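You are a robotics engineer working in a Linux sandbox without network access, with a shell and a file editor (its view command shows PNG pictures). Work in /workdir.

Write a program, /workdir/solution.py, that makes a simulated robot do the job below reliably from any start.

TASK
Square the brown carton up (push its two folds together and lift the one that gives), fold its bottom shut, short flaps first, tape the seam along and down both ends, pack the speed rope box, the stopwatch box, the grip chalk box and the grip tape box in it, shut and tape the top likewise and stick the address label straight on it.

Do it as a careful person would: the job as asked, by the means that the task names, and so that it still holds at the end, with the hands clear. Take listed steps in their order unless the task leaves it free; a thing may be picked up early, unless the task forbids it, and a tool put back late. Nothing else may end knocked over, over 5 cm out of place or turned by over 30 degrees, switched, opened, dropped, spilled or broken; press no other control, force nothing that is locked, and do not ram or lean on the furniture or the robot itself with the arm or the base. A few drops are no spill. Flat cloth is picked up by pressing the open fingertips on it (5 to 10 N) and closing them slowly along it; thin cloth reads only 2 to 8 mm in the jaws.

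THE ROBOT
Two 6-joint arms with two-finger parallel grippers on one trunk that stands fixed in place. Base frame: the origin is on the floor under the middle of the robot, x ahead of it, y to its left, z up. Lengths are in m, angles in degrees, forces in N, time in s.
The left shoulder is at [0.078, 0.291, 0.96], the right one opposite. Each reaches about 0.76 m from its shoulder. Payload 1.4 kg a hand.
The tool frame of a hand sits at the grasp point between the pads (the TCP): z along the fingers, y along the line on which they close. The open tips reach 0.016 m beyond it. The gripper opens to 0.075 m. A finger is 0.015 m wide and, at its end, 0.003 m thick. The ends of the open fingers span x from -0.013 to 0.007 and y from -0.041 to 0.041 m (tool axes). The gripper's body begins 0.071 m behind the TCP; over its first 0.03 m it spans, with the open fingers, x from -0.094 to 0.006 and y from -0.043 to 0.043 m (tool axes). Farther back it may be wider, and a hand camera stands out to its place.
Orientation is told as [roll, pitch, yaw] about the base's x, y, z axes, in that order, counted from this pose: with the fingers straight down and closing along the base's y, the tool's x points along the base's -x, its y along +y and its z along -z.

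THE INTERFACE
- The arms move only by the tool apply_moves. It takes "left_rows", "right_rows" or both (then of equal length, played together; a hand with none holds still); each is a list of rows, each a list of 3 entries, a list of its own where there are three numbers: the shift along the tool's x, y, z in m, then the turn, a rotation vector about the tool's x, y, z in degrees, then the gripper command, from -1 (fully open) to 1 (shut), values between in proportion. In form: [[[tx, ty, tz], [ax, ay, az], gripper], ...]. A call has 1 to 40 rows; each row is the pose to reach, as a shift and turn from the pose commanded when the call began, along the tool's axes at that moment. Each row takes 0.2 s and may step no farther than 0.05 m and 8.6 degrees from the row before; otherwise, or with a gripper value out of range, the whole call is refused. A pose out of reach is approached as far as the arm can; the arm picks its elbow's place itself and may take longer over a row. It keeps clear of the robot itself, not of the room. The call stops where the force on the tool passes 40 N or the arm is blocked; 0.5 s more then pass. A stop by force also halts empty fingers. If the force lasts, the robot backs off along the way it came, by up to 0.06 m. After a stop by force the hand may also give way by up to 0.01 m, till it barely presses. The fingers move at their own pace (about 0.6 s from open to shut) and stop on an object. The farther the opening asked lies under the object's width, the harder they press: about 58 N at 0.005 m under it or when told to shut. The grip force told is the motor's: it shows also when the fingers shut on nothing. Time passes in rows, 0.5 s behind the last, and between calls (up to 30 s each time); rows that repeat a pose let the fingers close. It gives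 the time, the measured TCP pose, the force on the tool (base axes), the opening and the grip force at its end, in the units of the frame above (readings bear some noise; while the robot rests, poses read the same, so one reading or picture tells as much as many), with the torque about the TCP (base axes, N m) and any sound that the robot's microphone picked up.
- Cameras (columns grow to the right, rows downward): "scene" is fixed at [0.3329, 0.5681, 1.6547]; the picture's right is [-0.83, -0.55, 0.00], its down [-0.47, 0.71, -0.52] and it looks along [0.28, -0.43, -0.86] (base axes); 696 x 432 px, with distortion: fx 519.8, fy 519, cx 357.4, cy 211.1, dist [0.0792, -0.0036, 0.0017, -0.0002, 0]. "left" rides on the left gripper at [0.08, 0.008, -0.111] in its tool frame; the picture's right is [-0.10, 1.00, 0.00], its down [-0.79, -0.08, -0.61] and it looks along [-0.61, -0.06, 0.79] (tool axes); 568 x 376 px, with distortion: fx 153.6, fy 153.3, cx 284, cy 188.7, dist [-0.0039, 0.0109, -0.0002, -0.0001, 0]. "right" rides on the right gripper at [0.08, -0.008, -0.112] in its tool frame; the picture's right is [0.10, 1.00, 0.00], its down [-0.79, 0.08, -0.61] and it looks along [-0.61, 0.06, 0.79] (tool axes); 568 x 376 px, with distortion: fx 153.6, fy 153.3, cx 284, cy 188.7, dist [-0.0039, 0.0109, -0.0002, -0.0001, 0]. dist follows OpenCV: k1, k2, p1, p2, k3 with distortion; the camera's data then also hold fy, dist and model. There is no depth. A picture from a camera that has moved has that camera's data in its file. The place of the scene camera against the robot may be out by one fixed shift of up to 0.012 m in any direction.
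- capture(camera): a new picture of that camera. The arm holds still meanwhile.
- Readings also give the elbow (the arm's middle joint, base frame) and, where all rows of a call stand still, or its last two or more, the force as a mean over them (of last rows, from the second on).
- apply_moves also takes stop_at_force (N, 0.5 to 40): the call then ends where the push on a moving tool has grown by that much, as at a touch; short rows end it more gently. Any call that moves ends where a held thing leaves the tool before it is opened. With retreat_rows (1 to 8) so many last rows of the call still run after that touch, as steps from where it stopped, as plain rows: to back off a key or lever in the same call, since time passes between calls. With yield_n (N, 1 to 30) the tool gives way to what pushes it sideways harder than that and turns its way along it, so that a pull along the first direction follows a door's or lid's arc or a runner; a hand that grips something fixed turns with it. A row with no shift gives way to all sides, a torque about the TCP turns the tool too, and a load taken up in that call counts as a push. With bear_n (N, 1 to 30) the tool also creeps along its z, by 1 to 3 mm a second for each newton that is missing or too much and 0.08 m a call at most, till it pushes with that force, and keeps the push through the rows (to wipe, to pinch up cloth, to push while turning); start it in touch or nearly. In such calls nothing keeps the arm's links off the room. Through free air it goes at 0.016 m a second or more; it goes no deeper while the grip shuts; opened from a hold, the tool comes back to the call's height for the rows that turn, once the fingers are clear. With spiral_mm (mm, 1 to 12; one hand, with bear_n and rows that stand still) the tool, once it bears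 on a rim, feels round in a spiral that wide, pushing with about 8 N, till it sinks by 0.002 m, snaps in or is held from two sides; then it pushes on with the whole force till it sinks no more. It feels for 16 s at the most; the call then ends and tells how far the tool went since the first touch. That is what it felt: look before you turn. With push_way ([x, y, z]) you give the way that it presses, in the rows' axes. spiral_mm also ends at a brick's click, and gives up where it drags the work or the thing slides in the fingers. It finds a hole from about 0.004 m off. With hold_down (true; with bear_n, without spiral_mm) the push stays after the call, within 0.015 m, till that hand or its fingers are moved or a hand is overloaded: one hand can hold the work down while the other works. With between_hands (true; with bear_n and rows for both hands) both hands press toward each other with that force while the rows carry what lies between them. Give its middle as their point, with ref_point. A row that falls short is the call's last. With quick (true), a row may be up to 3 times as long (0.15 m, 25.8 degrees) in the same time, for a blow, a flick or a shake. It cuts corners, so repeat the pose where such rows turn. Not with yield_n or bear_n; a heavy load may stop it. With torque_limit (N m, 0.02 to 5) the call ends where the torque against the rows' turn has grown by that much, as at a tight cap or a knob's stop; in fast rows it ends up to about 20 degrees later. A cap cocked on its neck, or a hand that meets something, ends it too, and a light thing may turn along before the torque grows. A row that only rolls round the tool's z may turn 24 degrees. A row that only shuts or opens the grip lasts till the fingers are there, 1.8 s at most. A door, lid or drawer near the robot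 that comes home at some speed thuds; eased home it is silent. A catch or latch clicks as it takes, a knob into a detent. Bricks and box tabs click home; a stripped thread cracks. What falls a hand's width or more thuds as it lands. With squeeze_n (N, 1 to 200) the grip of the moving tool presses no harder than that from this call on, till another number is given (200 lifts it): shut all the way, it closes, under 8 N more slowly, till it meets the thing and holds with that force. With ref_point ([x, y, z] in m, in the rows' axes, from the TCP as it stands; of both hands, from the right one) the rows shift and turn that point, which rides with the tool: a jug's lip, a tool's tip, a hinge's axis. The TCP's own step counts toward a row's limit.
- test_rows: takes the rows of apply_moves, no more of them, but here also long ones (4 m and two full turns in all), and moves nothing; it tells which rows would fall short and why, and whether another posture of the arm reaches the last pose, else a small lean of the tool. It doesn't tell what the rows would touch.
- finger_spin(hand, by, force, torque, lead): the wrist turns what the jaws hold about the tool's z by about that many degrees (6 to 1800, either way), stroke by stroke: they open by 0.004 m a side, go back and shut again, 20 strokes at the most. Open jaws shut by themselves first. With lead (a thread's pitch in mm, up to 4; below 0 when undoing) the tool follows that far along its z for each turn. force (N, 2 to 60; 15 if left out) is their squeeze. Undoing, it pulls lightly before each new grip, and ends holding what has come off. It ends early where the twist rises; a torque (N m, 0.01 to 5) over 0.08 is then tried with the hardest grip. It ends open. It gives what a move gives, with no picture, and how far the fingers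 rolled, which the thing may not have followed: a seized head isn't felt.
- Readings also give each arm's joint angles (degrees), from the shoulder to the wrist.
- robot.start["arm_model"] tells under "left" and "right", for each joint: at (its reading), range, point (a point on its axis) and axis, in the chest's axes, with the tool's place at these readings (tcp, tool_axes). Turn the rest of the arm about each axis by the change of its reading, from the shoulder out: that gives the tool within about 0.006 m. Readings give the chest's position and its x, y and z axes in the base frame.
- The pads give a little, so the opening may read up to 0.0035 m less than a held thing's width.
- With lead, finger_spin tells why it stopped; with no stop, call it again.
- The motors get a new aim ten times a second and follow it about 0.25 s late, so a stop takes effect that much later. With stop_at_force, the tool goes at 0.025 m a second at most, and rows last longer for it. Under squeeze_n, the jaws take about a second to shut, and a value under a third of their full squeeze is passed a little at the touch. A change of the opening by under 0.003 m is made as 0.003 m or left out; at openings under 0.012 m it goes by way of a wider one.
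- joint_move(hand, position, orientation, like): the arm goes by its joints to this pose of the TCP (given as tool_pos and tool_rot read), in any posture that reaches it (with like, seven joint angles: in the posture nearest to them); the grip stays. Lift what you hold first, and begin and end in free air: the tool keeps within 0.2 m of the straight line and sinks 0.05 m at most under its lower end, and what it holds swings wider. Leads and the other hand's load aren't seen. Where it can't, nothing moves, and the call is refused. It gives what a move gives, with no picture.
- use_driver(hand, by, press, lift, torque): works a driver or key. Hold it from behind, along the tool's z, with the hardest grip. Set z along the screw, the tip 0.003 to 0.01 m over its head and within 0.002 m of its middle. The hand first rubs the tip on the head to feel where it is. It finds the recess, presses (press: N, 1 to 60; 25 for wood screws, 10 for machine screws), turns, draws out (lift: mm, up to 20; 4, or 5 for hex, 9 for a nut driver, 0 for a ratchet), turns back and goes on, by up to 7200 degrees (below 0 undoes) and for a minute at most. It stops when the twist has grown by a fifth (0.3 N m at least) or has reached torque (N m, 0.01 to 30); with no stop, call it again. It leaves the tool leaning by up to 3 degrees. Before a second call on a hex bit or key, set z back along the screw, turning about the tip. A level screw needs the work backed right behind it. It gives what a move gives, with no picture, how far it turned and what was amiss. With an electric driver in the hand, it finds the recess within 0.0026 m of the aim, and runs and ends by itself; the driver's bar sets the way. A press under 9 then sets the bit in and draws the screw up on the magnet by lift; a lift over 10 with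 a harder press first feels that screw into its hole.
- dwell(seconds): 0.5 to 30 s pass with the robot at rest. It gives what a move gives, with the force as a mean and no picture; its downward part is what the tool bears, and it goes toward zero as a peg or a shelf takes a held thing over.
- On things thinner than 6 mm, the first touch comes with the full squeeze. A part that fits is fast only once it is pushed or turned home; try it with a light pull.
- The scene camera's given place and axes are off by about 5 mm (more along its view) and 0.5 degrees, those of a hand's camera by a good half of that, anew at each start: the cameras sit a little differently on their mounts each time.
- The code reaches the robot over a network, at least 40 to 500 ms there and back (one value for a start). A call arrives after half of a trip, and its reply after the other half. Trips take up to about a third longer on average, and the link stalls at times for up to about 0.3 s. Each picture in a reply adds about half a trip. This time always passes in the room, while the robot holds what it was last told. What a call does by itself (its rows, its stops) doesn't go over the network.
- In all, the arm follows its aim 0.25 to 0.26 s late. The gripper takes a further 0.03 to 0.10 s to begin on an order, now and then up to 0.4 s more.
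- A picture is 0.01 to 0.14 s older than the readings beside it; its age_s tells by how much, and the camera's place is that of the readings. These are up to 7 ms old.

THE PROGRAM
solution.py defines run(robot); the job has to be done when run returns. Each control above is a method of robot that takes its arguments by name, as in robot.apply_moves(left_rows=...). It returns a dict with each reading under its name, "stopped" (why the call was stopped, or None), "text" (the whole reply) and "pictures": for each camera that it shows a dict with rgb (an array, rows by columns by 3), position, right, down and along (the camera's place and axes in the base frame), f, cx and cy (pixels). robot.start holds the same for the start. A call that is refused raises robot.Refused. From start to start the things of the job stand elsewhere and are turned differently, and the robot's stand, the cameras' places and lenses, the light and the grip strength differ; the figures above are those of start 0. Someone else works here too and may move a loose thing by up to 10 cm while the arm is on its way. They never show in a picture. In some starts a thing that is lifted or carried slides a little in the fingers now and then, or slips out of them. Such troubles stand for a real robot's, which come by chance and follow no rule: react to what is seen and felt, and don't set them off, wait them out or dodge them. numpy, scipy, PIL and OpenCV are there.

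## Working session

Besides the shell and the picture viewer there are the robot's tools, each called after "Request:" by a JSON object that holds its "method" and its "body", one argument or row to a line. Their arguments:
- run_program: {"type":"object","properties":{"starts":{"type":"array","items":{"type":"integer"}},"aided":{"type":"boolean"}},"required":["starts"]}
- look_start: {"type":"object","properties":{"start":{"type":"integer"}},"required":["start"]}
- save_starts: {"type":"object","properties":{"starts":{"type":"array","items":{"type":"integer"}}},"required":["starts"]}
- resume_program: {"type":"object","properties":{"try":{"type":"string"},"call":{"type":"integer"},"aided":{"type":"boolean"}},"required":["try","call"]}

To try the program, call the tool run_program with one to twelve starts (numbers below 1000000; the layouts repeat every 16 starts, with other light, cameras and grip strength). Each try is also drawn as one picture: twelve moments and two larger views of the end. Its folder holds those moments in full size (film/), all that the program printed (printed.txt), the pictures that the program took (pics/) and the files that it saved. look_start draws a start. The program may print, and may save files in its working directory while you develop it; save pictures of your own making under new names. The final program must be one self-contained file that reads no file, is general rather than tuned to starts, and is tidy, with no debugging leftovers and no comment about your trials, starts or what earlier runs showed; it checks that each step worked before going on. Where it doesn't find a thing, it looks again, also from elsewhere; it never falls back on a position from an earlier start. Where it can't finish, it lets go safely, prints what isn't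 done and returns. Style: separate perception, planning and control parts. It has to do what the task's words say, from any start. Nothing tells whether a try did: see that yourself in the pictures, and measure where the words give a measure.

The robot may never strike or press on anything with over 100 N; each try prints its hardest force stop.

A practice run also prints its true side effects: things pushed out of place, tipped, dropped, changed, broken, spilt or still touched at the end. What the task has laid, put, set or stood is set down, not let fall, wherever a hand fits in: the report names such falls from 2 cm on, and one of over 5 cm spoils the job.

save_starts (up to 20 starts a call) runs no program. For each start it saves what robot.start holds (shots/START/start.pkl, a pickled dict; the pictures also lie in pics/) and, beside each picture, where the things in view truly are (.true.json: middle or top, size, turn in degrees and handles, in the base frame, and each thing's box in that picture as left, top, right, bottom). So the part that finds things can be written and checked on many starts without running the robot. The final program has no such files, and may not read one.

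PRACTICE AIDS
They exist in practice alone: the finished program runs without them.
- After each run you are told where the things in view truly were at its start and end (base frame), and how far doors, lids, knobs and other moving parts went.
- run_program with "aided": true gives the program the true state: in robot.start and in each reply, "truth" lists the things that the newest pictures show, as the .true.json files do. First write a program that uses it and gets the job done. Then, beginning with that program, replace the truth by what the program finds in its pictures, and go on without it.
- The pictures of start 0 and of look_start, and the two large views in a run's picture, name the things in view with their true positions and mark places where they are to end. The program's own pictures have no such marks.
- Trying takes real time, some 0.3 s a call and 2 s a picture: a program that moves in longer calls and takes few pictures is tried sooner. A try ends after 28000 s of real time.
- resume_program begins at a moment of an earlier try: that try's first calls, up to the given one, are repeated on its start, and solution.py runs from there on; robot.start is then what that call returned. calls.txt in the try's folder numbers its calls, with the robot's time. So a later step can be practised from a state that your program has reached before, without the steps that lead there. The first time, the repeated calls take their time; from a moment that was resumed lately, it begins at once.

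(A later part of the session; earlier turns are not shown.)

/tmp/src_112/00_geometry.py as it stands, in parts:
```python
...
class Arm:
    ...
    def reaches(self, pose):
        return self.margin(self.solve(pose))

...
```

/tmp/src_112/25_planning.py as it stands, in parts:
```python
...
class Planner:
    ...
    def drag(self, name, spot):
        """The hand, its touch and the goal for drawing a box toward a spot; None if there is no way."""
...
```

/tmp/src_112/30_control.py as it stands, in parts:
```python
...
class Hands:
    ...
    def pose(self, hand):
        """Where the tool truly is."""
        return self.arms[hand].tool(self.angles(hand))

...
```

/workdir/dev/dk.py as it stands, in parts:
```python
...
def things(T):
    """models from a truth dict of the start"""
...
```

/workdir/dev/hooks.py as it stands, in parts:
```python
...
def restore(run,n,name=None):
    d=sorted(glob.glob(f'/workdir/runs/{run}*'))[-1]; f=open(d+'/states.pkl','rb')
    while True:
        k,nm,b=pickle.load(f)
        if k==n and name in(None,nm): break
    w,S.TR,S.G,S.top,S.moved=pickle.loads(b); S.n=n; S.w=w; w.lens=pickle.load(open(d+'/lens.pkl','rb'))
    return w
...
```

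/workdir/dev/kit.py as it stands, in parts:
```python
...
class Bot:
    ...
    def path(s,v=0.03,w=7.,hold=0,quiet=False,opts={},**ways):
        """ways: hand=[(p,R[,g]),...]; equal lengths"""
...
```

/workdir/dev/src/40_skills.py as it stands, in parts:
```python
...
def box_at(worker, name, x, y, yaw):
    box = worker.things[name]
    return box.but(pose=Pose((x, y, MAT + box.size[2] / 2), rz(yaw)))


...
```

```bash
cd /workdir; grep -E '^(40[2-5]|41[5-6]|42[1-3]) ' runs/112_start48/moves.txt | cut -c1-330
```

```text
403 1047s drag_box:150 l lag[1 1 3] F[ 3 -1 -6] w0.0 | [0.46, -0.252, 0.772] y-179 t90 btf=-63 ftf=-62 ltf=0 lw=90 rtf=-1
404 1053s drag_box:151 l lag[-3 -1 -4] F[-1  0  0] w0.0 | [0.46, -0.252, 0.772] y-179 t90 ftf=-62 ltf=0 lw=90 rtf=-1
405 1055s drag_box:152 l lag[ 4 -4  8] F[ 2 -1 -1] w0.0 | [0.46, -0.252, 0.772] y-179 t90 ftf=-62 ltf=0 lw=90 rtf=-1
415 1076s drag_box:150 l lag[3 1 3] F[ 2  0 -5] w0.0 | [0.46, -0.252, 0.772] y-179 t90 btf=-63 ftf=-62 ltf=0 lw=90 rtf=-1
416 1082s drag_box:151 l lag[-4  3 -2] F[-5  1  3] w0.0 | [0.46, -0.252, 0.772] y-179 t90 btf=-63 ftf=-62 ltf=0 lw=90 rtf=-1
421 1090s drag_box:150 l lag[ 5 -1  3] F[ 0  0 -3] w0.0 | [0.46, -0.252, 0.772] y-179 t90 btf=-63 ftf=-62 ltf=0 lw=90 rtf=-1
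422 1096s drag_box:151 l lag[-1  3 -2] F[-3  1  2] w0.0 | [0.46, -0.252, 0.772] y-179 t90 btf=-63 ftf=-62 ltf=0 rtf=-1
423 1098s drag_box:152 l lag[ 2 -2  7] F[-2  0  2] w0.0 | [0.46, -0.252, 0.772] y-179 t90 btf=-63 ftf=-62 ltf=0 rtf=-1
```

```bash
cd /workdir/dev; export OMP_NUM_THREADS=1 OPENBLAS_NUM_THREADS=1; cat > /tmp/d48.py <<'E'
import sys; sys.path.insert(0,'/workdir/dev')
from hooks import *
import os; os.chdir('/tmp')
for n in (400,406,412,418):
    w=restore('112_start48',n,'drag_box'); name='grip chalk box'; box=w.things[name]
    spot=sol.box_at(w,name,.431,.057,0)
    hand,touch,goal=w.planner.drag(name,spot)
    T=box.pose@touch
    print(n,hand,'z',np.round(T.R[:,2],2),'lean',round(math.degrees(math.acos(-T.R[2,2]))),'y',np.round(T.R[:,1],2),'shift',np.round(goal.pose.p-box.pose.p,3),'tip',np.round(T.at(TIP)-box.pose.p,3), 'margin',w.hands.arms[hand].reaches(T), w.things['placard'].pose.p, w.hands.arms[hand].base.p)
E
python /tmp/d48.py; grep -h 'drag_box' /workdir/runs/1[01]*/trace.txt | wc -l; for f in /workdir/runs/1[01]*/trace.txt; do c=$(grep -c 'drag_box' $f); [ $c -gt 0 ] && echo $f $c; done
```

```text
400 left z [ 0.63 -0.44 -0.64] lean 50 y [ 0.52 -0.37  0.77] shift [-0.05   0.087  0.   ] tip [-0.007  0.005  0.02 ] margin 6.205649610532402 [0.831 0.11  0.72 ] [0.058 0.303 0.959]
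406 left z [ 0.63 -0.43 -0.64] lean 50 y [ 0.53 -0.36  0.77] shift [-0.071  0.071  0.   ] tip [-0.007  0.005  0.02 ] margin 7.231345003592303 [0.831 0.11  0.72 ] [0.058 0.303 0.959]
412 left z [ 0.63 -0.43 -0.64] lean 50 y [ 0.53 -0.36  0.77] shift [-0.071  0.071  0.   ] tip [-0.007  0.005  0.02 ] margin 7.970181860973594 [0.831 0.11  0.72 ] [0.058 0.303 0.959]
418 left z [ 0.64 -0.43 -0.64] lean 50 y [ 0.53 -0.36  0.77] shift [-0.087  0.05   0.   ] tip [-0.007  0.004  0.02 ] margin 8.349757674863106 [0.831 0.11  0.72 ] [0.058 0.303 0.959]
27
/workdir/runs/101_start0/trace.txt 1
/workdir/runs/103_start12/trace.txt 6
/workdir/runs/103_start14/trace.txt 4
/workdir/runs/105_start16/trace.txt 1
/workdir/runs/105_start19/trace.txt 1
/workdir/runs/106_start25/trace.txt 1
/workdir/runs/106_start31/trace.txt 2
/workdir/runs/111_start35/trace.txt 4
/workdir/runs/111_start46/trace.txt 3
/workdir/runs/112_start48/trace.txt 4
```

```bash
cd /workdir; cat dev/src/30_control.py
```

```text
# =====================================================================================
# Control: motion of the two hands
# =====================================================================================

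class Hands:
    """Moves the hands along paths of true poses, making up for the joints' offsets, give and friction."""

    FRICTION, LOAD_FRICTION = vec(0.45, 0.33, 0.3, 0.75, 0.7, 0.75), 0.17
    STIFFNESS, GREATEST_GIVE = np.radians(vec(80, 80, 80, 10, 10, 10)), vec(9.6, 9.6, 9.6, 13, 25, 13)

    def __init__(self, robot):
        self.robot, self.reading, self.heard = robot, robot.start, []
        self.arms = {hand: Arm(hand) for hand in HANDS}
        self.sent = {hand: self.read_pose(hand) for hand in HANDS}
        self.jaws = {hand: WIDE for hand in HANDS}
        self.load = {hand: None for hand in HANDS}
        self.aim, self.lead, self.trim, self.push = {}, {}, {}, {}
        self.calm_at = dict.fromkeys(HANDS, 0.0)
        for hand, arm in self.arms.items():
            arm.mount = arm.nominal_mount = self.sent[hand].inverse() @ Camera(robot.start["pictures"][hand]).pose
            self.aim_at_rest(hand)

    # ---- readings

    def call(self, control, **arguments):
        reply = getattr(self.robot, control)(**arguments)
        if "left_tool_pos" in reply:
            self.reading = reply
        self.heard += [word for line in re.findall(r"heard: (.*)", reply["text"]) for word in re.findall(r"\w+", line)]
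        return reply

    def read_pose(self, hand):
        return Pose(self.reading[hand + "_tool_pos"], from_rpy(*self.reading[hand + "_tool_rot"]))

    def readings(self, hand):
        return np.delete(np.array(self.reading[hand + "_joint angles"], float), 2)

    def opening(self, hand):
        return self.reading[hand + "_width"]

    def torques(self, hand, angles, wrench):
        """The joints' torques that exert this wrench and bear what the hand carries."""
        arm = self.arms[hand]
        if self.load[hand]:
            weight, centre = self.load[hand]
            wrench = wrench + weight * np.r_[Z, np.cross(arm.tool(angles).R @ centre, Z)]
        return arm.jacobian(angles).T @ wrench

    def angles(self, hand):
        """The joints' true angles."""
        arm = self.arms[hand]
        angles = self.readings(hand) + arm.offsets
        return angles - arm.FLEX * (arm.weight(angles) + self.torques(hand, angles, self.push[hand]))

    def pose(self, hand):
        """Where the tool truly is."""
        return self.arms[hand].tool(self.angles(hand))

    def target(self, hand):
        """Where the tool was last told to be."""
        return self.arms[hand].tool(self.aim[hand])

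    def lag(self, hand):
        """By how much the fingertips fall short of their target."""
        return self.target(hand).at(TIP) - self.pose(hand).at(TIP)

    def exerted(self, hand):
        """The force that the tool exerts, from how far the joints are held back."""
        arm, angles = self.arms[hand], self.angles(hand)
        told = Arm(hand).solve(self.sent[hand]) - self.lead[hand] - self.trim[hand]
        torque = self.STIFFNESS * (told - self.readings(hand)) - self.torques(hand, angles, np.zeros(6))
        J = arm.jacobian(angles)
        at_tip = J[:3] + np.cross(J[3:].T, arm.tool(angles).R @ TIP).T
        weight = 1 / (self.STIFFNESS * self.FRICTION + self.LOAD_FRICTION * abs(arm.weight(angles)))
        return np.linalg.lstsq(at_tip.T * weight[:, None], torque * weight, rcond=None)[0]

    def picture(self, hand):
        """A view from a hand's camera, with the robot's own parts marked in it. A stretched arm takes time to come to rest."""
        if self.reading["clock"] < self.calm_at[hand]:
            self.call("dwell", seconds=2)
        view, arm, other = View(self.call("capture", camera=hand)["pictures"][hand], hand), self.arms[hand], OTHER[hand]
        view.angles, view.pose = self.angles(hand) - arm.offsets, self.pose(hand) @ arm.mount
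        view.hidden = gripper_mask(view, arm, self.opening(hand))
        own = arm_balls(arm, self.angles(hand), self.opening(hand))[-11:]
        view.mark_robot(np.vstack([own, arm_balls(self.arms[other], self.angles(other), self.opening(other))]))
        return view

    # ---- motion

    def aim_at_rest(self, hand):
        self.lead[hand], self.trim[hand], self.push[hand] = np.zeros((3, 6))
        self.aim[hand] = self.angles(hand)

    def order(self, hand, angles, wrench):
        """The readings to ask for, friction aside, to stand at these angles with this wrench; and the friction there."""
        arm, torques = self.arms[hand], self.torques(hand, angles, wrench)
        borne = arm.weight(angles) + torques
        return (angles - arm.offsets + arm.FLEX * borne + torques / self.STIFFNESS,
                self.FRICTION + self.LOAD_FRICTION * abs(borne) / self.STIFFNESS)

    def bearable(self, hand, angles, wrench):
        """As much of the wrench as the joints can exert without the robot taking the arm for blocked."""
        idle, friction = self.order(hand, angles, np.zeros(6))
        give = (1 + self.LOAD_FRICTION) * abs(self.order(hand, angles, wrench)[0] - idle)
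        return wrench / max(1, (give / (self.GREATEST_GIVE - friction)).max())

    def play(self, tracks, rest=1, **options):
        """Plays tracks of (angles, jaws, wrench), one entry a row, for one hand or both together."""
        rows, stretched = {}, [hand for hand in tracks if min(self.aim[hand][2], *(row[0][2] for row in tracks[hand])) < 45]
        for hand, track in tracks.items():
            arm, lead, trim = self.arms[hand], self.lead[hand], self.trim[hand]
            last, rows[hand] = self.order(hand, self.aim[hand], self.push[hand])[0], []
            for angles, jaws, wrench in track + track[-1:] * rest:
                order, friction = self.order(hand, angles, wrench)
                lead = np.clip(lead + 6 * (order - last), -friction, friction)
                trim, last = trim * np.exp(-abs(order - last) / 12), order
                rows[hand].append((arm.nominal(np.clip(order + lead + trim, arm.LOW + 0.3, arm.HIGH - 0.3)), jaws))
            self.aim[hand], self.lead[hand], self.trim[hand], self.push[hand] = angles, lead, trim, wrench
        rows = [dict(zip(tracks, row)) for row in zip(*rows.values())]
        while rows:
            rows = self.spaced(rows)
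            rows = self.send(rows[:40], options) + rows[40:]
        self.calm_at.update(dict.fromkeys(stretched, self.reading["clock"] + 1.5))

    def spaced(self, rows):
        """The rows, with as many put between them as it takes to keep the steps short."""
        spaced, last = [], dict(self.sent)
        for row in rows:
            parts = int(max(max(np.divide(last[hand].gap(pose), (0.048, 8.3))) for hand, (pose, _) in row.items())) + 1
            spaced += [{hand: (last[hand].blend(pose, k / parts), jaws) for hand, (pose, jaws) in row.items()}
                       for k in range(1, parts + 1)]
            last.update({hand: pose for hand, (pose, _) in row.items()})
        return spaced

    def send(self, rows, options):
        """Makes one call. Returns the rows that are left if it was stopped for a thing that has not really left the jaws."""
        arguments, openings = {}, {hand: self.opening(hand) for hand in HANDS}
        rows = [{hand: row.get(hand, (self.sent[hand], self.jaws[hand])) for hand in rows[0]} for row in rows]
        for hand in rows[0]:
            back = self.sent[hand].inverse()
            moves = [(back @ row[hand][0], np.clip(1 - 2 * row[hand][1] / WIDE, -1, 1)) for row in rows]
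            arguments[hand + "_rows"] = [[move.p.tolist(), rotvec(move.R).tolist(), float(grip)] for move, grip in moves]
            self.sent[hand], self.jaws[hand] = rows[-1][hand]
        try:
            reply = self.call("apply_moves", **arguments, **options)
            trouble = reply["stopped"] or "out of reach" in reply["text"] and "a pose was out of reach"
        except self.robot.Refused as refusal:
            trouble = str(refusal)
        if not trouble:
            return []
        standing = {hand: (self.sent[hand], self.jaws[hand]) for hand in HANDS if self.push[hand].any()}
        for hand in HANDS:
            self.resync(hand)
        slip = re.search(r"row (\d+) \((\w+) hand\): the held thing left", trouble)
        if slip and self.opening(slip[2]) > 0.8 * openings[slip[2]] - 0.0001:
            return [standing | row for row in rows[min(int(slip[1]), len(rows) - 1):]]
        for hand in HANDS:
            self.aim_at_rest(hand)
        raise Failed(trouble)

    def resync(self, hand):
        """Makes the commanded pose known again after a call that ended early."""
        pose = self.read_pose(hand)
        with contextlib.suppress(self.robot.Refused):
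            self.call("joint_move", hand=hand, position=pose.p.tolist(), orientation=to_rpy(pose.R).tolist(),
                      like=list(self.reading[hand + "_joint angles"]))
        self.sent[hand] = pose

    def follow(self, speed=0.12, spin=30.0, rest=1, curved=False, options=None, **paths):
        """Moves through waypoints (poses or Ways), given per hand; both hands keep in step.

        Legs are straight, or with `curved` straight in joint space."""
        tracks = {hand: [] for hand in paths}
        state = {hand: (self.target(hand), self.aim[hand], self.jaws[hand], self.push[hand]) for hand in paths}
        for ways in zip(*paths.values()):
            goal, count = {}, 1
            for hand, way in zip(paths, ways):
                way = way if isinstance(way, Way) else Way(way)
                before, angles_before, jaws, wrench_before = state[hand]
                pose = way.pose_for(self.arms[hand]) if way.pose else before
                angles = self.reach(hand, pose) if way.pose else angles_before
                wrench = wrench_before if way.push is None else np.r_[way.push, np.cross(pose.R @ way.at, way.push)]
                goal[hand] = (pose, angles, jaws if way.jaws is None else way.jaws, self.bearable(hand, angles, wrench))
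                distance, angle = before.gap(pose)
                seconds = max(distance / speed, angle / spin, abs(angles - angles_before).max() / (1.5 * spin),
                              np.linalg.norm((wrench - wrench_before)[:3]) / 12)
                count = max(count, int(np.ceil(seconds / 0.2 - 1e-3)))
            for hand in paths:
                (a, qa, _, wa), (b, qb, jaws, wb) = state[hand], goal[hand]
                tracks[hand] += [(qa + t * (qb - qa) if curved or a is b else self.reach(hand, a.blend(b, t)),
                                  jaws, wa + t * (wb - wa)) for t in np.arange(1, count + 1) / count]
            state = goal
        for hand, track in tracks.items():
            (before, _, _), (angles, jaws, wrench) = ([(self.aim[hand], 0, 0)] + track)[-2:]
            track[-1:-1] = [(before + t * (angles - before), jaws, wrench) for t in (0.6, 0.88) if rest]
        self.play(tracks, rest, **(options or {}))

    def reach(self, hand, pose):
        angles = self.arms[hand].solve(pose)
        if self.arms[hand].margin(angles) < -4:
            raise Failed(f"the {hand} hand cannot reach {np.round(pose.p, 3).tolist()}")
        return angles

    def move(self, hand, *waypoints, **settings):
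        self.follow(**{hand: waypoints}, **settings)

    def together(self, *moments, **settings):
        """Moves through moments, each of which gives the waypoints of the hands by name."""
        self.follow(**{hand: [moment[hand] for moment in moments] for hand in moments[0]}, **settings)

    def shift(self, hand, by, **settings):
        self.move(hand, self.arms[hand].eased(self.target(hand) + by), **settings)

    def settle(self, *hands, within=0.002):
        """In free air, trims away what the hands are off their targets."""
        for _ in range(3):
            off = [hand for hand in hands if np.linalg.norm(self.lag(hand)) > within]
            if not off:
                return
            for hand in off:
                error, friction = self.aim[hand] - self.angles(hand), self.order(hand, self.aim[hand], self.push[hand])[1]
                way, astray = np.sign(error), abs(error) > 0.12
                ahead = np.clip(way * (self.lead[hand] + self.trim[hand] + error), 0.8 * friction, friction + 1.5)
                self.lead[hand] = np.where(astray, way * friction, self.lead[hand])
                self.trim[hand] = np.where(astray, way * (ahead - friction), self.trim[hand])
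            self.follow(**{hand: [Way()] for hand in off})

    def relieve(self, hand):
        """Stops the hand pressing on whatever holds it off its target; returns whether anything did."""
        lag = self.lag(hand)
        if np.linalg.norm(lag) > 0.008:
            self.move(hand, Way(self.target(hand) - lag + 0.002 * unit(lag), push=FREE), speed=0.05, rest=2)
        return np.linalg.norm(lag) > 0.008

    def lower(self, hand, way):
        """Goes to a waypoint bit by bit, and stays where something bears the hand first; returns whether it got there."""
        start, goal = self.target(hand), way.pose_for(self.arms[hand])
        for share in np.linspace(0, 1, 2 + int(start.gap(goal)[0] / 0.011))[1:]:
            self.move(hand, start.blend(goal, share), speed=0.04, rest=2)
            if self.lag(hand)[2] < -0.007 and self.relieve(hand):
                return False
        return True

    def set_jaws(self, hand, *openings):
        self.move(hand, *[Way(jaws=opening) for opening in openings], rest=3)

    def grip(self, hand, squeeze):
        """Shuts the jaws with this force and returns the opening at which they stopped."""
        self.move(hand, Way(jaws=SHUT), rest=6, options={"squeeze_n": squeeze})
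        return self.opening(hand)
```

```bash
cd /workdir; for r in 101_start0 103_start12 103_start14 105_start16 105_start19 106_start25 106_start31 111_start35 111_start46; do echo "== $r"; grep -A3 'drag_box' runs/$r/trace.txt | grep -E 'drag_box|~|FAILED' | sed 's/^ *//' | cut -c1-110 | sed 's/ sup.*ERR/ ERR/' ; done
```

```text
== 101_start0
382 903s drag_box grip chalk box (0.430,0.058,0.740) y0
~384 grip chalk box 1v (0.755,0.113,0.738) y154 ERR -1,-0,0 y-0.4 t0 0.2s 
~388 grip chalk box 1v (0.712,0.203,0.738) y155 ERR -1,-4,0 y-0.4 t0 0.2s 
== 103_start12
428 1044s drag_box grip tape box (0.380,-0.022,0.739) y0
~430 grip tape box 1v NOT FOUND 0.2s true (0.601,-0.260,0.738) y44
~435 grip tape box 1v (0.601,-0.261,0.737) y44 ERR 1,-1,-1 y-0.7 t0 TILT 2 0.2s 
435 1069s drag_box grip tape box (0.380,-0.022,0.739) y0
~437 grip tape box 1v (0.601,-0.257,0.738) y44 ERR 0,3,0 y-0.1 t0 TILT 2 0.2s 
~442 grip tape box 1v (0.601,-0.262,0.738) y44 ERR 1,-2,0 y-0.6 t0 TILT 2 0.2s 
442 1089s drag_box grip tape box (0.380,-0.022,0.739) y0
~444 grip tape box 1v (0.602,-0.256,0.738) y44 ERR 2,3,0 y-0.5 t0 TILT 2 0.2s 
~449 grip tape box 1v (0.608,-0.264,0.738) y42 ERR 2,-1,0 y-0.5 t0 TILT 2 0.2s 
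497 1218s drag_box grip tape box (0.440,0.078,0.739) y0
~499 grip tape box 1v (0.397,0.018,0.738) y0 ERR -0,2,1 y-0.1 t0 0.2s 
499 FAILED in drag_box: the grip tape box has been moved
499 FAILED in ferry: the grip tape box has been moved
507 1239s drag_box grip tape box (0.440,0.078,0.739) y0
~509 grip tape box 1v (0.398,0.019,0.737) y0 ERR 1,3,0 y-0.1 t0 0.2s 
~513 grip tape box 1v (0.478,0.033,0.737) y1 ERR 3,2,0 y0.6 t0 0.2s 
== 103_start14
585 1420s drag_box grip tape box (0.435,0.038,0.739) y0
~587 grip tape box 1v (0.748,0.134,0.737) y70 ERR 1,3,0 y-0.1 t0 0.2s 
~591 grip tape box 1v (0.716,0.145,0.743) y71 ERR 1,3,0 y0.6 t0 TILT 90 0.2s 
591 1439s drag_box grip tape box (0.435,0.038,0.745) y0
~593 grip tape box 1v (0.716,0.141,0.743) y70 ERR 1,-1,0 y0.2 t0 TILT 90 0.2s 
~597 grip tape box 1v (0.683,0.154,0.737) y71 ERR -32,12,-6 y0.9 t0 TILT 90 WRONGFORM 0.2s 
597 1453s drag_box grip tape box (0.435,0.038,0.745) y0
~599 grip tape box 1v (0.682,0.155,0.737) y71 ERR -33,13,-6 y0.9 t0 TILT 90 WRONGFORM 0.2s 
~603 grip tape box 1v (0.587,0.152,0.737) y71 ERR 1,1,0 y0.8 t0 TILT 180 0.2s 
668 1629s drag_box stopwatch box (0.435,0.037,0.736) y0
~670 stopwatch box 1v (0.715,0.253,0.734) y59 ERR 1,3,0 y0.4 t0 0.2s 
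~674 stopwatch box 1v (0.635,0.198,0.734) y58 ERR 2,1,0 y0.4 t0 0.2s 
== 105_start16
460 1153s drag_box grip chalk box (0.431,0.061,0.740) y0
~462 grip chalk box 1v (0.756,0.113,0.738) y154 ERR -0,0,0 y-0.1 t0 0.2s 
~466 grip chalk box 1v (0.718,0.201,0.738) y154 ERR 0,-2,0 y-0.6 t0 0.2s 
== 105_start19
408 1041s drag_box grip chalk box (0.390,0.068,0.740) y0
~411 grip chalk box 1v (0.705,-0.031,0.738) y163 ERR -0,-2,0 y-1.2 t0 0.2s 
~415 grip chalk box 1v (0.695,-0.100,0.738) y161 ERR -1,1,0 y-0.6 t0 0.2s 
== 106_start25
574 1491s drag_box stopwatch box (0.380,0.067,0.736) y0
~576 stopwatch box 1v (0.416,0.001,0.736) y-1 ERR -0,-0,0 y-0.8 t0 0.2s 
~580 stopwatch box 1v (0.381,0.053,0.736) y-1 ERR 3,-0,0 y0.3 t0 0.2s 
~583 stopwatch box 1v (0.380,0.051,0.736) y-2 ERR 1,-2,0 y-0.1 t0 0.2s 
== 106_start31
500 1212s drag_box grip tape box (0.387,0.007,0.739) y0
~502 grip tape box 1v (0.670,0.198,0.737) y21 ERR 3,3,0 y0.8 t0 0.2s 
502 FAILED in drag_box: the grip tape box has been moved
502 FAILED in ferry: the grip tape box has been moved
== 111_start35
38 66s drag_box grip chalk box (0.415,0.292,0.740) y0
~40 grip chalk box 1v (0.706,-0.030,0.738) y163 ERR -0,-2,0 y-1.1 t0 0.1s 
~44 grip chalk box 1v (0.702,-0.011,0.738) y160 ERR -1,2,0 y0.3 t0 0.1s 
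44 114s drag_box grip chalk box (0.415,0.292,0.740) y0
~47 grip chalk box 1v (0.702,-0.012,0.738) y160 ERR -1,0,0 y-0.1 t0 0.1s 
~51 grip chalk box 1v (0.707,0.006,0.738) y160 ERR -0,3,0 y4.6 t0 0.1s 
51 139s drag_box grip chalk box (0.415,0.292,0.740) y0
~53 grip chalk box 1v (0.707,0.009,0.738) y155 ERR 0,6,0 y-0.2 t0 0.1s 
~57 grip chalk box 1v (0.708,0.018,0.738) y152 ERR 2,3,0 y0.3 t0 0.1s 
57 155s drag_box grip chalk box (0.415,0.292,0.740) y0
~59 grip chalk box 1v (0.708,0.020,0.738) y153 ERR 2,5,0 y0.8 t0 0.1s 
~63 grip chalk box 1v (0.698,0.091,0.738) y153 ERR 2,3,0 y0.2 t0 0.2s 
== 111_start46
457 1193s drag_box grip tape box (0.435,0.026,0.739) y0
~459 grip tape box 1v (0.749,0.133,0.737) y70 ERR 2,4,0 y0.2 t0 0.2s 
~463 grip tape box 1v (0.723,0.136,0.737) y67 ERR 12,-8,-6 y-3.9 t0 TILT 90 WRONGFORM 0.2s 
463 1214s drag_box grip tape box (0.435,0.026,0.739) y0
~465 grip tape box 1v (0.711,0.142,0.743) y71 ERR -0,-1,0 y0.1 t0 TILT 90 0.2s 
~469 grip tape box 1v (0.682,0.155,0.737) y71 ERR 1,2,0 y0.5 t0 TILT 180 0.2s 
540 1408s drag_box stopwatch box (0.435,0.026,0.736) y0
~542 stopwatch box 1v (0.714,0.253,0.734) y59 ERR -0,3,0 y0.2 t0 0.2s 
~546 stopwatch box 1v (0.635,0.199,0.734) y59 ERR 2,1,0 y1.0 t0 0.2s 
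```

```bash
cd /workdir/dev; export OMP_NUM_THREADS=1 OPENBLAS_NUM_THREADS=1; cat > /tmp/d48.py <<'E'
import sys; sys.path.insert(0,'/workdir/dev')
from hooks import *
import os; os.chdir('/tmp')
for run in ('105_start16','105_start19','103_start14','111_start35','111_start46','112_start48'):
  for l in open(f'/workdir/runs/{run}/trace.txt'):
    m=re.match(r' *(\d+) \d+s drag_box (.*box) \(([^,]*),([^,]*),',l)
    if not m: continue
    n=int(m[1]); name=m[2]
    try:
        w=restore(run,n,'drag_box'); box=w.things[name]
        spot=sol.box_at(w,name,float(m[3]),float(m[4]),0)
        hand,touch,goal=w.planner.drag(name,spot)
    except Exception as e: print(run,n,repr(e)); continue
    T=box.pose@touch
    print(run,n,name[5:10],hand,'z',np.round(T.R[:,2],2),'lean',round(math.degrees(math.acos(-T.R[2,2]))),'shift',np.round(goal.pose.p-box.pose.p,3)[:2],'margin',round(w.hands.arms[hand].reaches(T),1),'r',np.round(np.linalg.norm((box.pose.p-w.hands.arms[hand].base.p)[:2]),3), 'base',np.round(w.hands.arms[hand].base.p,3))
E
python /tmp/d48.py; sed -n '/^class Arm/,$p' src/00_geometry.py; sed -n '/def ease/,/def station/p' src/25_planning.py
```

```text
105_start16 460 chalk left z [ 0.63 -0.44 -0.64] lean 50 shift [-0.05   0.087] margin 6.3 r 0.724 base [0.058 0.303 0.959]
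105_start19 408 chalk right z [ 0.61  0.03 -0.79] lean 38 shift [-0.018 -0.068] margin 2.0 r 0.701 base [ 0.06 -0.3   0.96]
103_start14 585 tape  left z [ 0.64 -0.43 -0.64] lean 50 shift [-0.097  0.026] margin 9.7 r 0.709 base [0.058 0.301 0.961]
103_start14 591 tape  left z [ 0.51 -0.34 -0.79] lean 38 shift [-0.1  0. ] margin 9.3 r 0.676 base [0.058 0.301 0.961]
103_start14 597 tape  left z [ 0.51 -0.34 -0.79] lean 38 shift [-0.1  0. ] margin 9.3 r 0.676 base [0.058 0.301 0.961]
103_start14 668 atch  left z [ 0.46 -0.21 -0.87] lean 30 shift [-0.087 -0.05 ] margin 7.0 r 0.657 base [0.058 0.301 0.961]
111_start35 38 chalk right z [ 0.77  0.04 -0.64] lean 50 shift [-0.018  0.068] margin 11.2 r 0.701 base [ 0.06  -0.3    0.959]
111_start35 44 chalk left z [ 0.53 -0.55 -0.64] lean 50 shift [0.  0.1] margin 9.0 r 0.713 base [0.06  0.3   0.959]
111_start35 51 chalk left z [ 0.55 -0.54 -0.64] lean 50 shift [-0.018  0.068] margin 9.6 r 0.71 base [0.06  0.3   0.959]
111_start35 57 chalk left z [ 0.5  -0.48 -0.72] lean 44 shift [-0.018  0.068] margin 6.8 r 0.706 base [0.06  0.3   0.959]
111_start46 457 tape  left z [ 0.64 -0.43 -0.64] lean 50 shift [-0.097  0.026] margin 9.6 r 0.71 base [0.058 0.301 0.961]
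111_start46 463 tape  left z [ 0.51 -0.34 -0.79] lean 38 shift [-0.097  0.026] margin 7.2 r 0.685 base [0.058 0.301 0.961]
111_start46 540 atch  left z [ 0.46 -0.21 -0.87] lean 30 shift [-0.087 -0.05 ] margin 6.9 r 0.658 base [0.058 0.301 0.961]
112_start48 400 chalk left z [ 0.63 -0.44 -0.64] lean 50 shift [-0.05   0.087] margin 6.2 r 0.724 base [0.058 0.303 0.959]
112_start48 406 chalk left z [ 0.63 -0.43 -0.64] lean 50 shift [-0.071  0.071] margin 7.2 r 0.721 base [0.058 0.303 0.959]
112_start48 412 chalk left z [ 0.63 -0.43 -0.64] lean 50 shift [-0.071  0.071] margin 8.0 r 0.717 base [0.058 0.303 0.959]
112_start48 418 chalk left z [ 0.64 -0.43 -0.64] lean 50 shift [-0.087  0.05 ] margin 8.3 r 0.716 base [0.058 0.303 0.959]
class Arm:
    """Kinematics of one arm, with its calibration. Joint vectors are in degrees: true angles, or readings of them."""

    LOW = vec(-148, -88, 17, -88, 2, -118)
    HIGH = vec(173, 118, 175, 88, 178, 118)
    UPPER, FORE, WRIST = 0.264, vec(-0.06, 0, 0.245), 0.074
    TOOL = vec(0.044, 0, 0.1663)
    FLEX = vec(0.035, 0.035, 0.04, 0.55, 0.7, 0.5)  # degrees for each N m that the motors do not notice

    def __init__(self, name):
        self.name = name
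        self.side = SIDE[name]
        self.base = self.nominal_base = Pose((0.06, -0.3 * self.side, 0.96))
        self.offsets = np.zeros(6)
        self.mount = self.nominal_mount = None

    def chain(self, angles, base=None):
        """Shoulder, elbow and the two wrist points, and the tool's pose."""
        s, base = self.side, base or self.base
        R = base.R @ rz(s * angles[0])
        shoulder = base.p + 0.02 * R[:, 0]
        R = R @ ry(angles[1])
        elbow = shoulder + self.UPPER * R[:, 2]
        R = R @ ry(angles[2])
        wrist = elbow + R @ self.FORE
        R = R @ ry(angles[3])
        cuff = wrist + self.WRIST * R[:, 2]
        R = R @ rx(s * (angles[4] - 90)) @ rz(s * angles[5])
        return np.array([shoulder, elbow, wrist, cuff]), Pose(cuff + R @ self.TOOL, R)

    def tool(self, angles):
        return self.chain(angles)[1]

    def nominal(self, readings):
        """The pose that the robot tells at these readings."""
        return self.chain(readings, self.nominal_base)[1]

    def solve(self, pose):
        """The angles of the elbow-up posture at this pose, or None if it is too far."""
        s = self.side
        w = self.base.local(pose.p - pose.R @ self.TOOL)
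        turn = atand(w[1], w[0])
        M = rz(-turn) @ self.base.R.T @ pose.R
        swing, pitch = atand(-M[1, 2], math.hypot(M[0, 2], M[2, 2])), atand(M[0, 2], M[2, 2])
        N = (ry(pitch) @ rx(swing)).T @ M
        r = math.hypot(w[0], w[1]) - 0.02 - self.WRIST * sind(pitch)
        z = w[2] - self.WRIST * cosd(pitch)
        fore = math.hypot(*self.FORE)
        c = (r * r + z * z - self.UPPER ** 2 - fore ** 2) / (2 * self.UPPER * fore)
        if abs(c) > 1:
            return None
        bend = math.degrees(math.acos(c))
        lift = atand(r, z) - atand(fore * sind(bend), self.UPPER + fore * cosd(bend))
        elbow = bend - atand(self.FORE[0], self.FORE[2])
        return vec(s * turn, lift, elbow, wrap(pitch - lift - elbow), 90 + s * swing, s * atand(N[1, 0], N[0, 0]))

    def jacobian(self, angles):
        """Motion of the tool (linear, angular) for a radian of each joint."""
        (shoulder, elbow, wrist, cuff), tool = self.chain(angles)
        pitch = self.base.R @ rz(self.side * angles[0])[:, 1]
        swing = np.cross(pitch, unit(cuff - wrist))
        points = np.array([self.base.p, shoulder, elbow, wrist, cuff, cuff])
        turns = np.array([self.side * Z, pitch, pitch, pitch, self.side * swing, self.side * tool.R[:, 2]])
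        return np.hstack([np.cross(turns, tool.p - points), turns]).T

    def weight(self, angles):
        """The torques with which the motors bear the arm itself."""
        joints, tool = self.chain(angles)
        points = np.vstack([(joints[1:] + joints[:-1]) / 2, joints[3], tool.at(-0.035, 0, -0.1)])
        wrenches = vec(11.8, 8.8, 4.4, 3.4, 7.4)[:, None] * np.hstack([np.tile(Z, (5, 1)), np.cross(points - tool.p, Z)])
        return np.r_[0, np.triu(self.jacobian(angles).T[1:] @ wrenches.T).sum(1)]

    def margin(self, angles):
        """Degrees left to the nearest joint limit, or the like to the trunk and to a straight elbow; negative if out of reach."""
        if angles is None:
            return -99.0
        readings = angles - self.offsets
        joints, tool = self.chain(readings, self.nominal_base)
        points = np.vstack([joints[2:], tool.at([(0.08, 0, -0.125), (-0.06, 0.03, -0.09), (-0.06, -0.03, -0.09)])])
        points[:, 1] = abs(points[:, 1])
        trunk = np.linalg.norm(np.maximum(points - (0.103, 0.267, 0.83), 0), axis=1) - (0.11, 0.101, 0.085, 0.115, 0.115)
        return min((readings - self.LOW).min(), (self.HIGH - readings).min(), 300 * trunk.min(), (readings[2] - 27) / 3)

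    def reaches(self, pose):
        return self.margin(self.solve(pose))

    def eased(self, pose, margin=3.0):
        """The pose, leaning about the fingertips toward the shoulder as little as it takes to be within reach."""
        across, tips = unit(np.cross(pose.p - self.base.p, Z)), pose.at(TIP)
        for lean in range(0, 41, 2):
            R = rotation(lean * across) @ pose.R
            if self.reaches(Pose(tips - R @ TIP, R)) >= margin:
                return Pose(tips - R @ TIP, R)
        return pose


class Camera:
    """The pose and the lens with which a picture was taken."""

    def __init__(self, picture):
        u, _, v = np.linalg.svd(np.column_stack([picture["right"], picture["down"], picture["along"]]))
        self.pose = Pose(picture["position"], u @ v)
        self.K = np.array([[picture["f"], 0, picture["cx"]], [0, picture.get("fy", picture["f"]), picture["cy"]], [0, 0, 1]])
        self.dist = np.array(picture.get("dist", [0] * 5), float)

    def project(self, points):
        """Pixels of these points; those far off the camera's axis come out far off the picture."""
        c = self.pose.local(points)
        ahead = c[..., 2] > 0.35 * np.linalg.norm(c, axis=-1)
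        x, y = np.moveaxis(c[..., :2] / np.where(ahead, c[..., 2], 1.0)[..., None], -1, 0)
        k1, k2, p1, p2, k3 = self.dist
        r = x * x + y * y
        gain = 1 + r * (k1 + r * (k2 + r * k3))
        u = x * gain + 2 * p1 * x * y + p2 * (r + 2 * x * x)
        v = y * gain + p1 * (r + 2 * y * y) + 2 * p2 * x * y
        pixels = np.stack([u * self.K[0, 0] + self.K[0, 2], v * self.K[1, 1] + self.K[1, 2]], -1)
        return np.where(ahead[..., None], pixels, -1e4)

    def bearings(self, pixels):
        """Unit rays of these pixels in the camera's own frame."""
        points = np.asarray(pixels, float).reshape(-1, 1, 2)
        n = cv2.undistortPointsIter(points, self.K, self.dist, None, None, (3, 40, 1e-7)).reshape(-1, 2)
        rays = np.column_stack([n, np.ones(len(n))])
        return rays / np.linalg.norm(rays, axis=1, keepdims=True)

    def on_level(self, pixels, z):
        rays = self.bearings(pixels) @ self.pose.R.T
        return self.pose.p + rays * ((z - self.pose.p[2]) / rays[:, 2])[:, None]
    def ease(self, name, shapes, moments, room=NOTHING, enough=-9.0):
        """The ease with which these shapes of a thing, and the hands at these moments, fit in; gives up under `enough`.

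        The shapes also have to leave some room free, which is given by balls."""
        obstacles, table, fingers = self.obstacles(name), self.table(), 2 * len(FINGER_BALLS)
        worst = min([1.0, clearance(room, Blocks(hulls(shapes))) / 0.02] + [clearance(thing_balls(shape), obstacles) / 0.012 for shape in shapes])
        for moment in moments:
            bodies = []
            for hand, way in moment.items():
                arm = self.arms[hand]
                pose = arm.eased(way.pose, 8) if way.loose else way.pose
                angles = arm.solve(pose)
                worst = min(worst, (arm.margin(angles) + 1) / 8, 1 - pose.gap(way.pose)[1] / 40)
                if worst < enough or angles is None:
                    return worst
                bodies.append(arm_balls(arm, angles, WIDE if way.jaws is None else way.jaws))
                tips, rest = bodies[-1][:fingers], bodies[-1][fingers:]
                rising = np.vstack([bodies[-1][:fingers + len(BODY_BALLS)] + (0, 0, height, 0) for height in (0.035, 0.07)])
                room = min(clearance(np.vstack([tips, rising]), obstacles), clearance(rest, obstacles) - 0.005, clearance(rest, table))
                worst = min(worst, room / 0.012, self.foothold(way))
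            if len(bodies) == 2:
                elbows = min(apart(first[-9:], second) for first, second in (bodies, bodies[::-1]))
                worst = min(worst, apart(*bodies) / 0.012, (elbows - 0.005) / 0.035)
        return worst

    def merit(self, name, thing, needs, enough=-9.0):
        """How good the thing's place is for needs(thing), which gives what ease() asks for."""
        overhang = self.overhang(thing)
        return -9.0 if 1 - overhang < enough else self.ease(name, *needs(thing), enough=enough + overhang) - overhang

    def station(self, name, wish, needs, turns=(0,), reach=0.12):
```

```bash
cd /workdir; grep -n 'tipped\|other_forms\|surrounds\|on_the_mat' dev/src/*.py; sed -n '/^def turn_over/,/^def press_top_short_flaps/p' dev/src/40_skills.py
```

```text
dev/src/05_models.py:79:    tipped = False
dev/src/05_models.py:95:    def other_forms(self):
dev/src/05_models.py:147:    def other_forms(self):
dev/src/05_models.py:148:        return [self.but(size=self.size[[0, 2, 1]], pose=self.pose + (self.size[1] - self.size[2]) / 2 * Z, tipped=not self.tipped)]
dev/src/05_models.py:150:    def on_the_mat(self):
dev/src/05_models.py:283:    def surrounds(self, point):
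dev/src/12_tracking.py:54:    for k, form in enumerate([first] + first.other_forms()):
dev/src/12_tracking.py:59:    best = max((doubted(refit(found, views, others), 4 * (found.tipped != first.tipped)) for found in finalists), key=by_score)
dev/src/12_tracking.py:109:        for k, form in enumerate([box] + box.other_forms()):
dev/src/20_gestures.py:335:        yield lean / 60, box.pose.inverse() @ at_tip(box.pose.at(0, 0, box.size[2] / 2 + 0.002) - 0.008 * out * (not box.on_the_mat()), R)
dev/src/25_planning.py:157:        step = [] if box.on_the_mat() else [mat.but(pose=mat.pose + 0.015 * Z)]
dev/src/35_worker.py:71:            if isinstance(thing, Box) and self.carton.surrounds(thing.pose.p) and min(self.carton.lower) > 80:
dev/src/35_worker.py:240:        if isinstance(guess, Box) and self.carton.surrounds(self.things[name].pose.p):
dev/src/40_skills.py:968:        return label is not None and worker.carton.surrounds(label.pose.p) and label.pose.p[2] > worker.carton.pose.p[2] + 0.04
def turn_over(worker):
    bring(worker, tumbling_place(worker), tumbling_needs, slide_by_the_sides, content=1)
    worker.until(lambda: worker.carton.pose.R[2, 2] < -0.9, lambda: tumble_once(worker), "turn the carton over", 5)
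    worker.things["carton"] = turned_over(worker.carton)
    worker.until(lambda: max(worker.carton.upper[1::2]) < -45, lambda: spread_long_flaps(worker), "spread the long flaps")


def taking_needs(box):
    way = Way(box.pose @ Packing.grasp(box), WIDE)
    return [box], [{"right": way}]


def handing_needs(box):
    shapes, moments = taking_needs(box)
    return shapes, moments + [{"left": Way(box.pose @ box_grasp(box, 0, 0.02, -15), WIDE)}]


def facing_ahead(box):
    return box.put(*box.pose.p[:2], wrap(box.pose.yaw, 180))


def hand_over(worker, name):
    """Brings a box to where the right hand can take it as it is to be packed."""
    def spot():
        wish = box_at(worker, name, max(0.38, mat_front(worker) + 0.05), worker.carton.pose.p[1] + 0.235, 0)
        return worker.planner.station(name, wish, handing_needs, (0, 15, 30, -15))

    shift_box(worker, name, spot, lambda box: worker.planner.merit(name, facing_ahead(box), taking_needs) > 0.25, 8)


def take_box(worker, name):
    hand_over(worker, name)
    if name not in worker.packed:
        box = worker.things[name] = facing_ahead(worker.things[name])
        worker.pick("right", name, Way(Packing.grasp(box), WIDE), box.size[1], box.squeeze)
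        worker.hands.shift("right", 0.03 * Z)


def put_in(worker):
    hands, cargo = worker.hands, worker.cargo["right"]
    worker.go(right=Packing(worker.carton, worker.packed).descent(cargo.thing, cargo.grasp)[0])
    views = [worker.picture("right"), worker.view("left", worker.carton.corners(), [])]
    packing = Packing(worker.look("carton", hands=["left"], views=views), worker.packed)
    *above, floor = packing.descent(cargo.thing, worker.check_cargo("right", views))
    worker.park("left")
    hands.move("right", *above, speed=0.08, rest=2)
    hands.settle("right")
    hands.lower("right", floor)
    worker.release("right", None)
    on_others = hands.pose("right").p[2] > floor.pose.p[2] + 0.015
    worker.stow(cargo.thing.but(pose=packing.place(cargo.thing, 0.035 * on_others)))
    hands.set_jaws("right", cargo.width + 0.011)
    hands.move("right", Way(hands.target("right")) + 0.025 * Z, *packing.way_out())
    worker.look_inside()


def shove_rope(worker):
    hands, packing = worker.hands, Packing(worker.carton, worker.packed)
    ways = packing.shove()
    worker.pinch("left", packing_pinch(worker.carton), 0.05 * Z)
    worker.go(right=ways[0])
    hands.move("right", *ways[1:3], speed=0.06, rest=2)
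    hands.move("right", *ways[3:5], speed=0.03, rest=2)
    hands.move("right", ways[5], *packing.way_out(0.012))
    worker.unpinch("left", 0.04 * Z + 0.04 * worker.carton.pose.R[:, 1])
    worker.look_inside()


def part_boxes(worker):
    """Opens the jaws between two boxes, to make room for the last."""
    hands, packing = worker.hands, Packing(worker.carton, worker.packed)
    above, between = packing.parting()
    worker.go(right=packing.way_out()[-1])
    worker.park("left")
    hands.move("right", Way(jaws=SHUT), packing.way_out()[0], above, speed=0.08, rest=3)
    hands.settle("right")
    if packing.gap()[1] > 0.01 and hands.lower("right", between):
        hands.set_jaws("right", *np.arange(0.015, 0.076, 0.006))
        hands.move("right", Way(jaws=0.05))
    hands.move("right", *packing.way_out())
    worker.look_inside()


def packing_needs(carton):
    packing, moments = Packing(carton), [{"right": Way(towing_pinch(carton), SHUT)}]
    for name in Packing.ORDER[:3]:
        box = Box(name, carton.pose)
        moments += [{"right": packing.descent(box, Packing.grasp(box))[k]} for k in (1, -1)]
    return [carton], moments + [{"right": way, "left": Way(packing_pinch(carton), SHUT)} for way in packing.shove()[2:5:2]]


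def pack(worker):
    def packing():
        return Packing(worker.carton, worker.packed)

    def place_carton():
        wish = worker.carton.put(max(0.42, mat_front(worker) + 0.06), max(mat_right(worker) + 0.11, -0.26), 0)
        bring(worker, wish, packing_needs, tow_upright, (0, 8, -8, 16), 1)
        return worker.carton.pose

    def act():
        nonlocal place
        if max(np.divide(worker.carton.pose.gap(place), (0.035, 12))) > 1:
            if worker.cargo:
                worker.put_back(*worker.cargo)
            place = place_carton()
        put_in(worker) if worker.cargo else take_box(worker, name)

    place = place_carton()
    for name in Packing.ORDER:
        with contextlib.suppress(Failed):  # without room on the floor, a box comes to rest on the others
            if name == Packing.CHALK:
                worker.until(lambda: packing().room_beside_rope() > 0.094, lambda: shove_rope(worker), "shove the rope to the wall")
            if name == Packing.WATCH:
                worker.until(lambda: packing().gap()[1] > 0.072, lambda: part_boxes(worker), "part the boxes", 2)
        worker.until(lambda: name in worker.packed, act, f"pack the {name}", 8)


# =====================================================================================
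# The job: the label
# =====================================================================================

def label_taking(label):
    """The right hand at the label that stands out of the feeder, and on its way back."""
    stages = ((0, 0), (0.02, 0.003), (0.05, 0.008), (0.09, 0.02))
    return [Way(label.pose @ label_grasp(25) + label.pose.R @ (-far, 0, high), SHUT) for far, high in stages]


def labelling_needs(worker, carton):
    place, taking = label_place(carton), [{"right": way} for way in label_taking(worker.things["label feeder"].label())]
    laying = {"right": Way(place @ label_grasp(35), SHUT), "left": label_press(place)}
    return [carton], [laying, side_hold(carton)], worker.planner.room_for([], taking)


def take_label(worker):
    hands, back = worker.hands, -worker.things["label feeder"].pose.R[:, 0]
    worker.go(right=Way(label_taking(worker.things["label feeder"].label())[0].pose, 0.03) + (0.05 * back + 0.06 * Z))
    label = worker.confirm("label feeder", "right").label()
    at, *away = label_taking(label)
    worker.descend("right", at.pose, 0.04 * back)
    worker.cargo["right"] = Cargo("address label", label, label_grasp(0), hands.grip("right", 15))
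    hands.move("right", *away, speed=0.03, rest=2)
    if lies_there(label, [worker.picture("right")], worker.things["label feeder"].blocks()[:1]):
        worker.release("right", None)
        raise Failed("the label stayed on the feeder")


def lay_label(worker):
    """The left fingertip tacks the label's free end down before the jaws let go."""
    hands, tilt = worker.hands, label_grasp(35) @ label_grasp(0).inverse()
    shown, views = Label(label_shown(worker.carton)), []
    worker.go(right=Way(shown.pose @ worker.cargo["right"].grasp, loose=True))
    for _ in range(2):
        views.append(worker.view("left", np.vstack([shown.corners()] * 4 + [worker.carton.corners()[:32]]), [], views, shown.pose.R[:, 2]))
    place = label_place(worker.look("carton", hands=["left"], views=views))
    pose = place @ tilt @ worker.check_cargo("right", views) + 0.008 * Z
    worker.go(right=Way(pose + 0.045 * Z, loose=True))
    worker.go(left=label_press(place) + (0.05 * Z + 0.06 * Y))
    worker.descend("right", pose, 0.035 * Z)
    hands.move("left", label_press(place) + 0.02 * Z, label_press(place), Way(push=-5 * Z), speed=0.05, rest=3)
    worker.release("right", Label(place))
    hands.set_jaws("right", 0.012)
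    hands.move("right", pose - 0.03 * place.R[:, 0], speed=0.03)
    hands.shift("right", 0.08 * Z - 0.03 * Y)
    worker.park("right")


def press_label(worker):
    hands, place = worker.hands, worker.things["address label"].pose
    if hands.target("left").gap(label_press(place).pose)[0] > 0.03:
        worker.go(left=label_press(place) + 0.04 * Z)
    for x, y in ((0, 0), (-0.028, 0.015), (-0.028, -0.015), (0.03, -0.015), (0.03, 0.015)):
        hands.move("left", Way(push=FREE), Way(hands.target("left")) + 0.012 * Z, label_press(place, x, y) + 0.012 * Z,
                   label_press(place, x, y), Way(push=-5 * Z), speed=0.05, rest=2)
    hands.move("left", Way(push=FREE), label_press(place) + 0.07 * Z)
    return worker.look("address label")


def stick_label(worker):
    pressed = []

    def laid():
        label = worker.things.get("address label")
        return label is not None and worker.carton.surrounds(label.pose.p) and label.pose.p[2] > worker.carton.pose.p[2] + 0.04

    wish = worker.carton.put(*worker.carton.pose.p[:2], 0)
    bring(worker, wish, functools.partial(labelling_needs, worker), slide_by_the_sides, (0, -10, 10, -20, 20), 0.8)
    worker.until(laid, lambda: (lay_label if worker.cargo else take_label)(worker), "lay the label on", 6)
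    worker.until(lambda: pressed, lambda: pressed.append(press_label(worker)), "press the label down", 2)
    if abs(wrap(pressed[0].pose.yaw - worker.carton.heading, 180)) > 6:
        raise Failed("the label is not straight")
```

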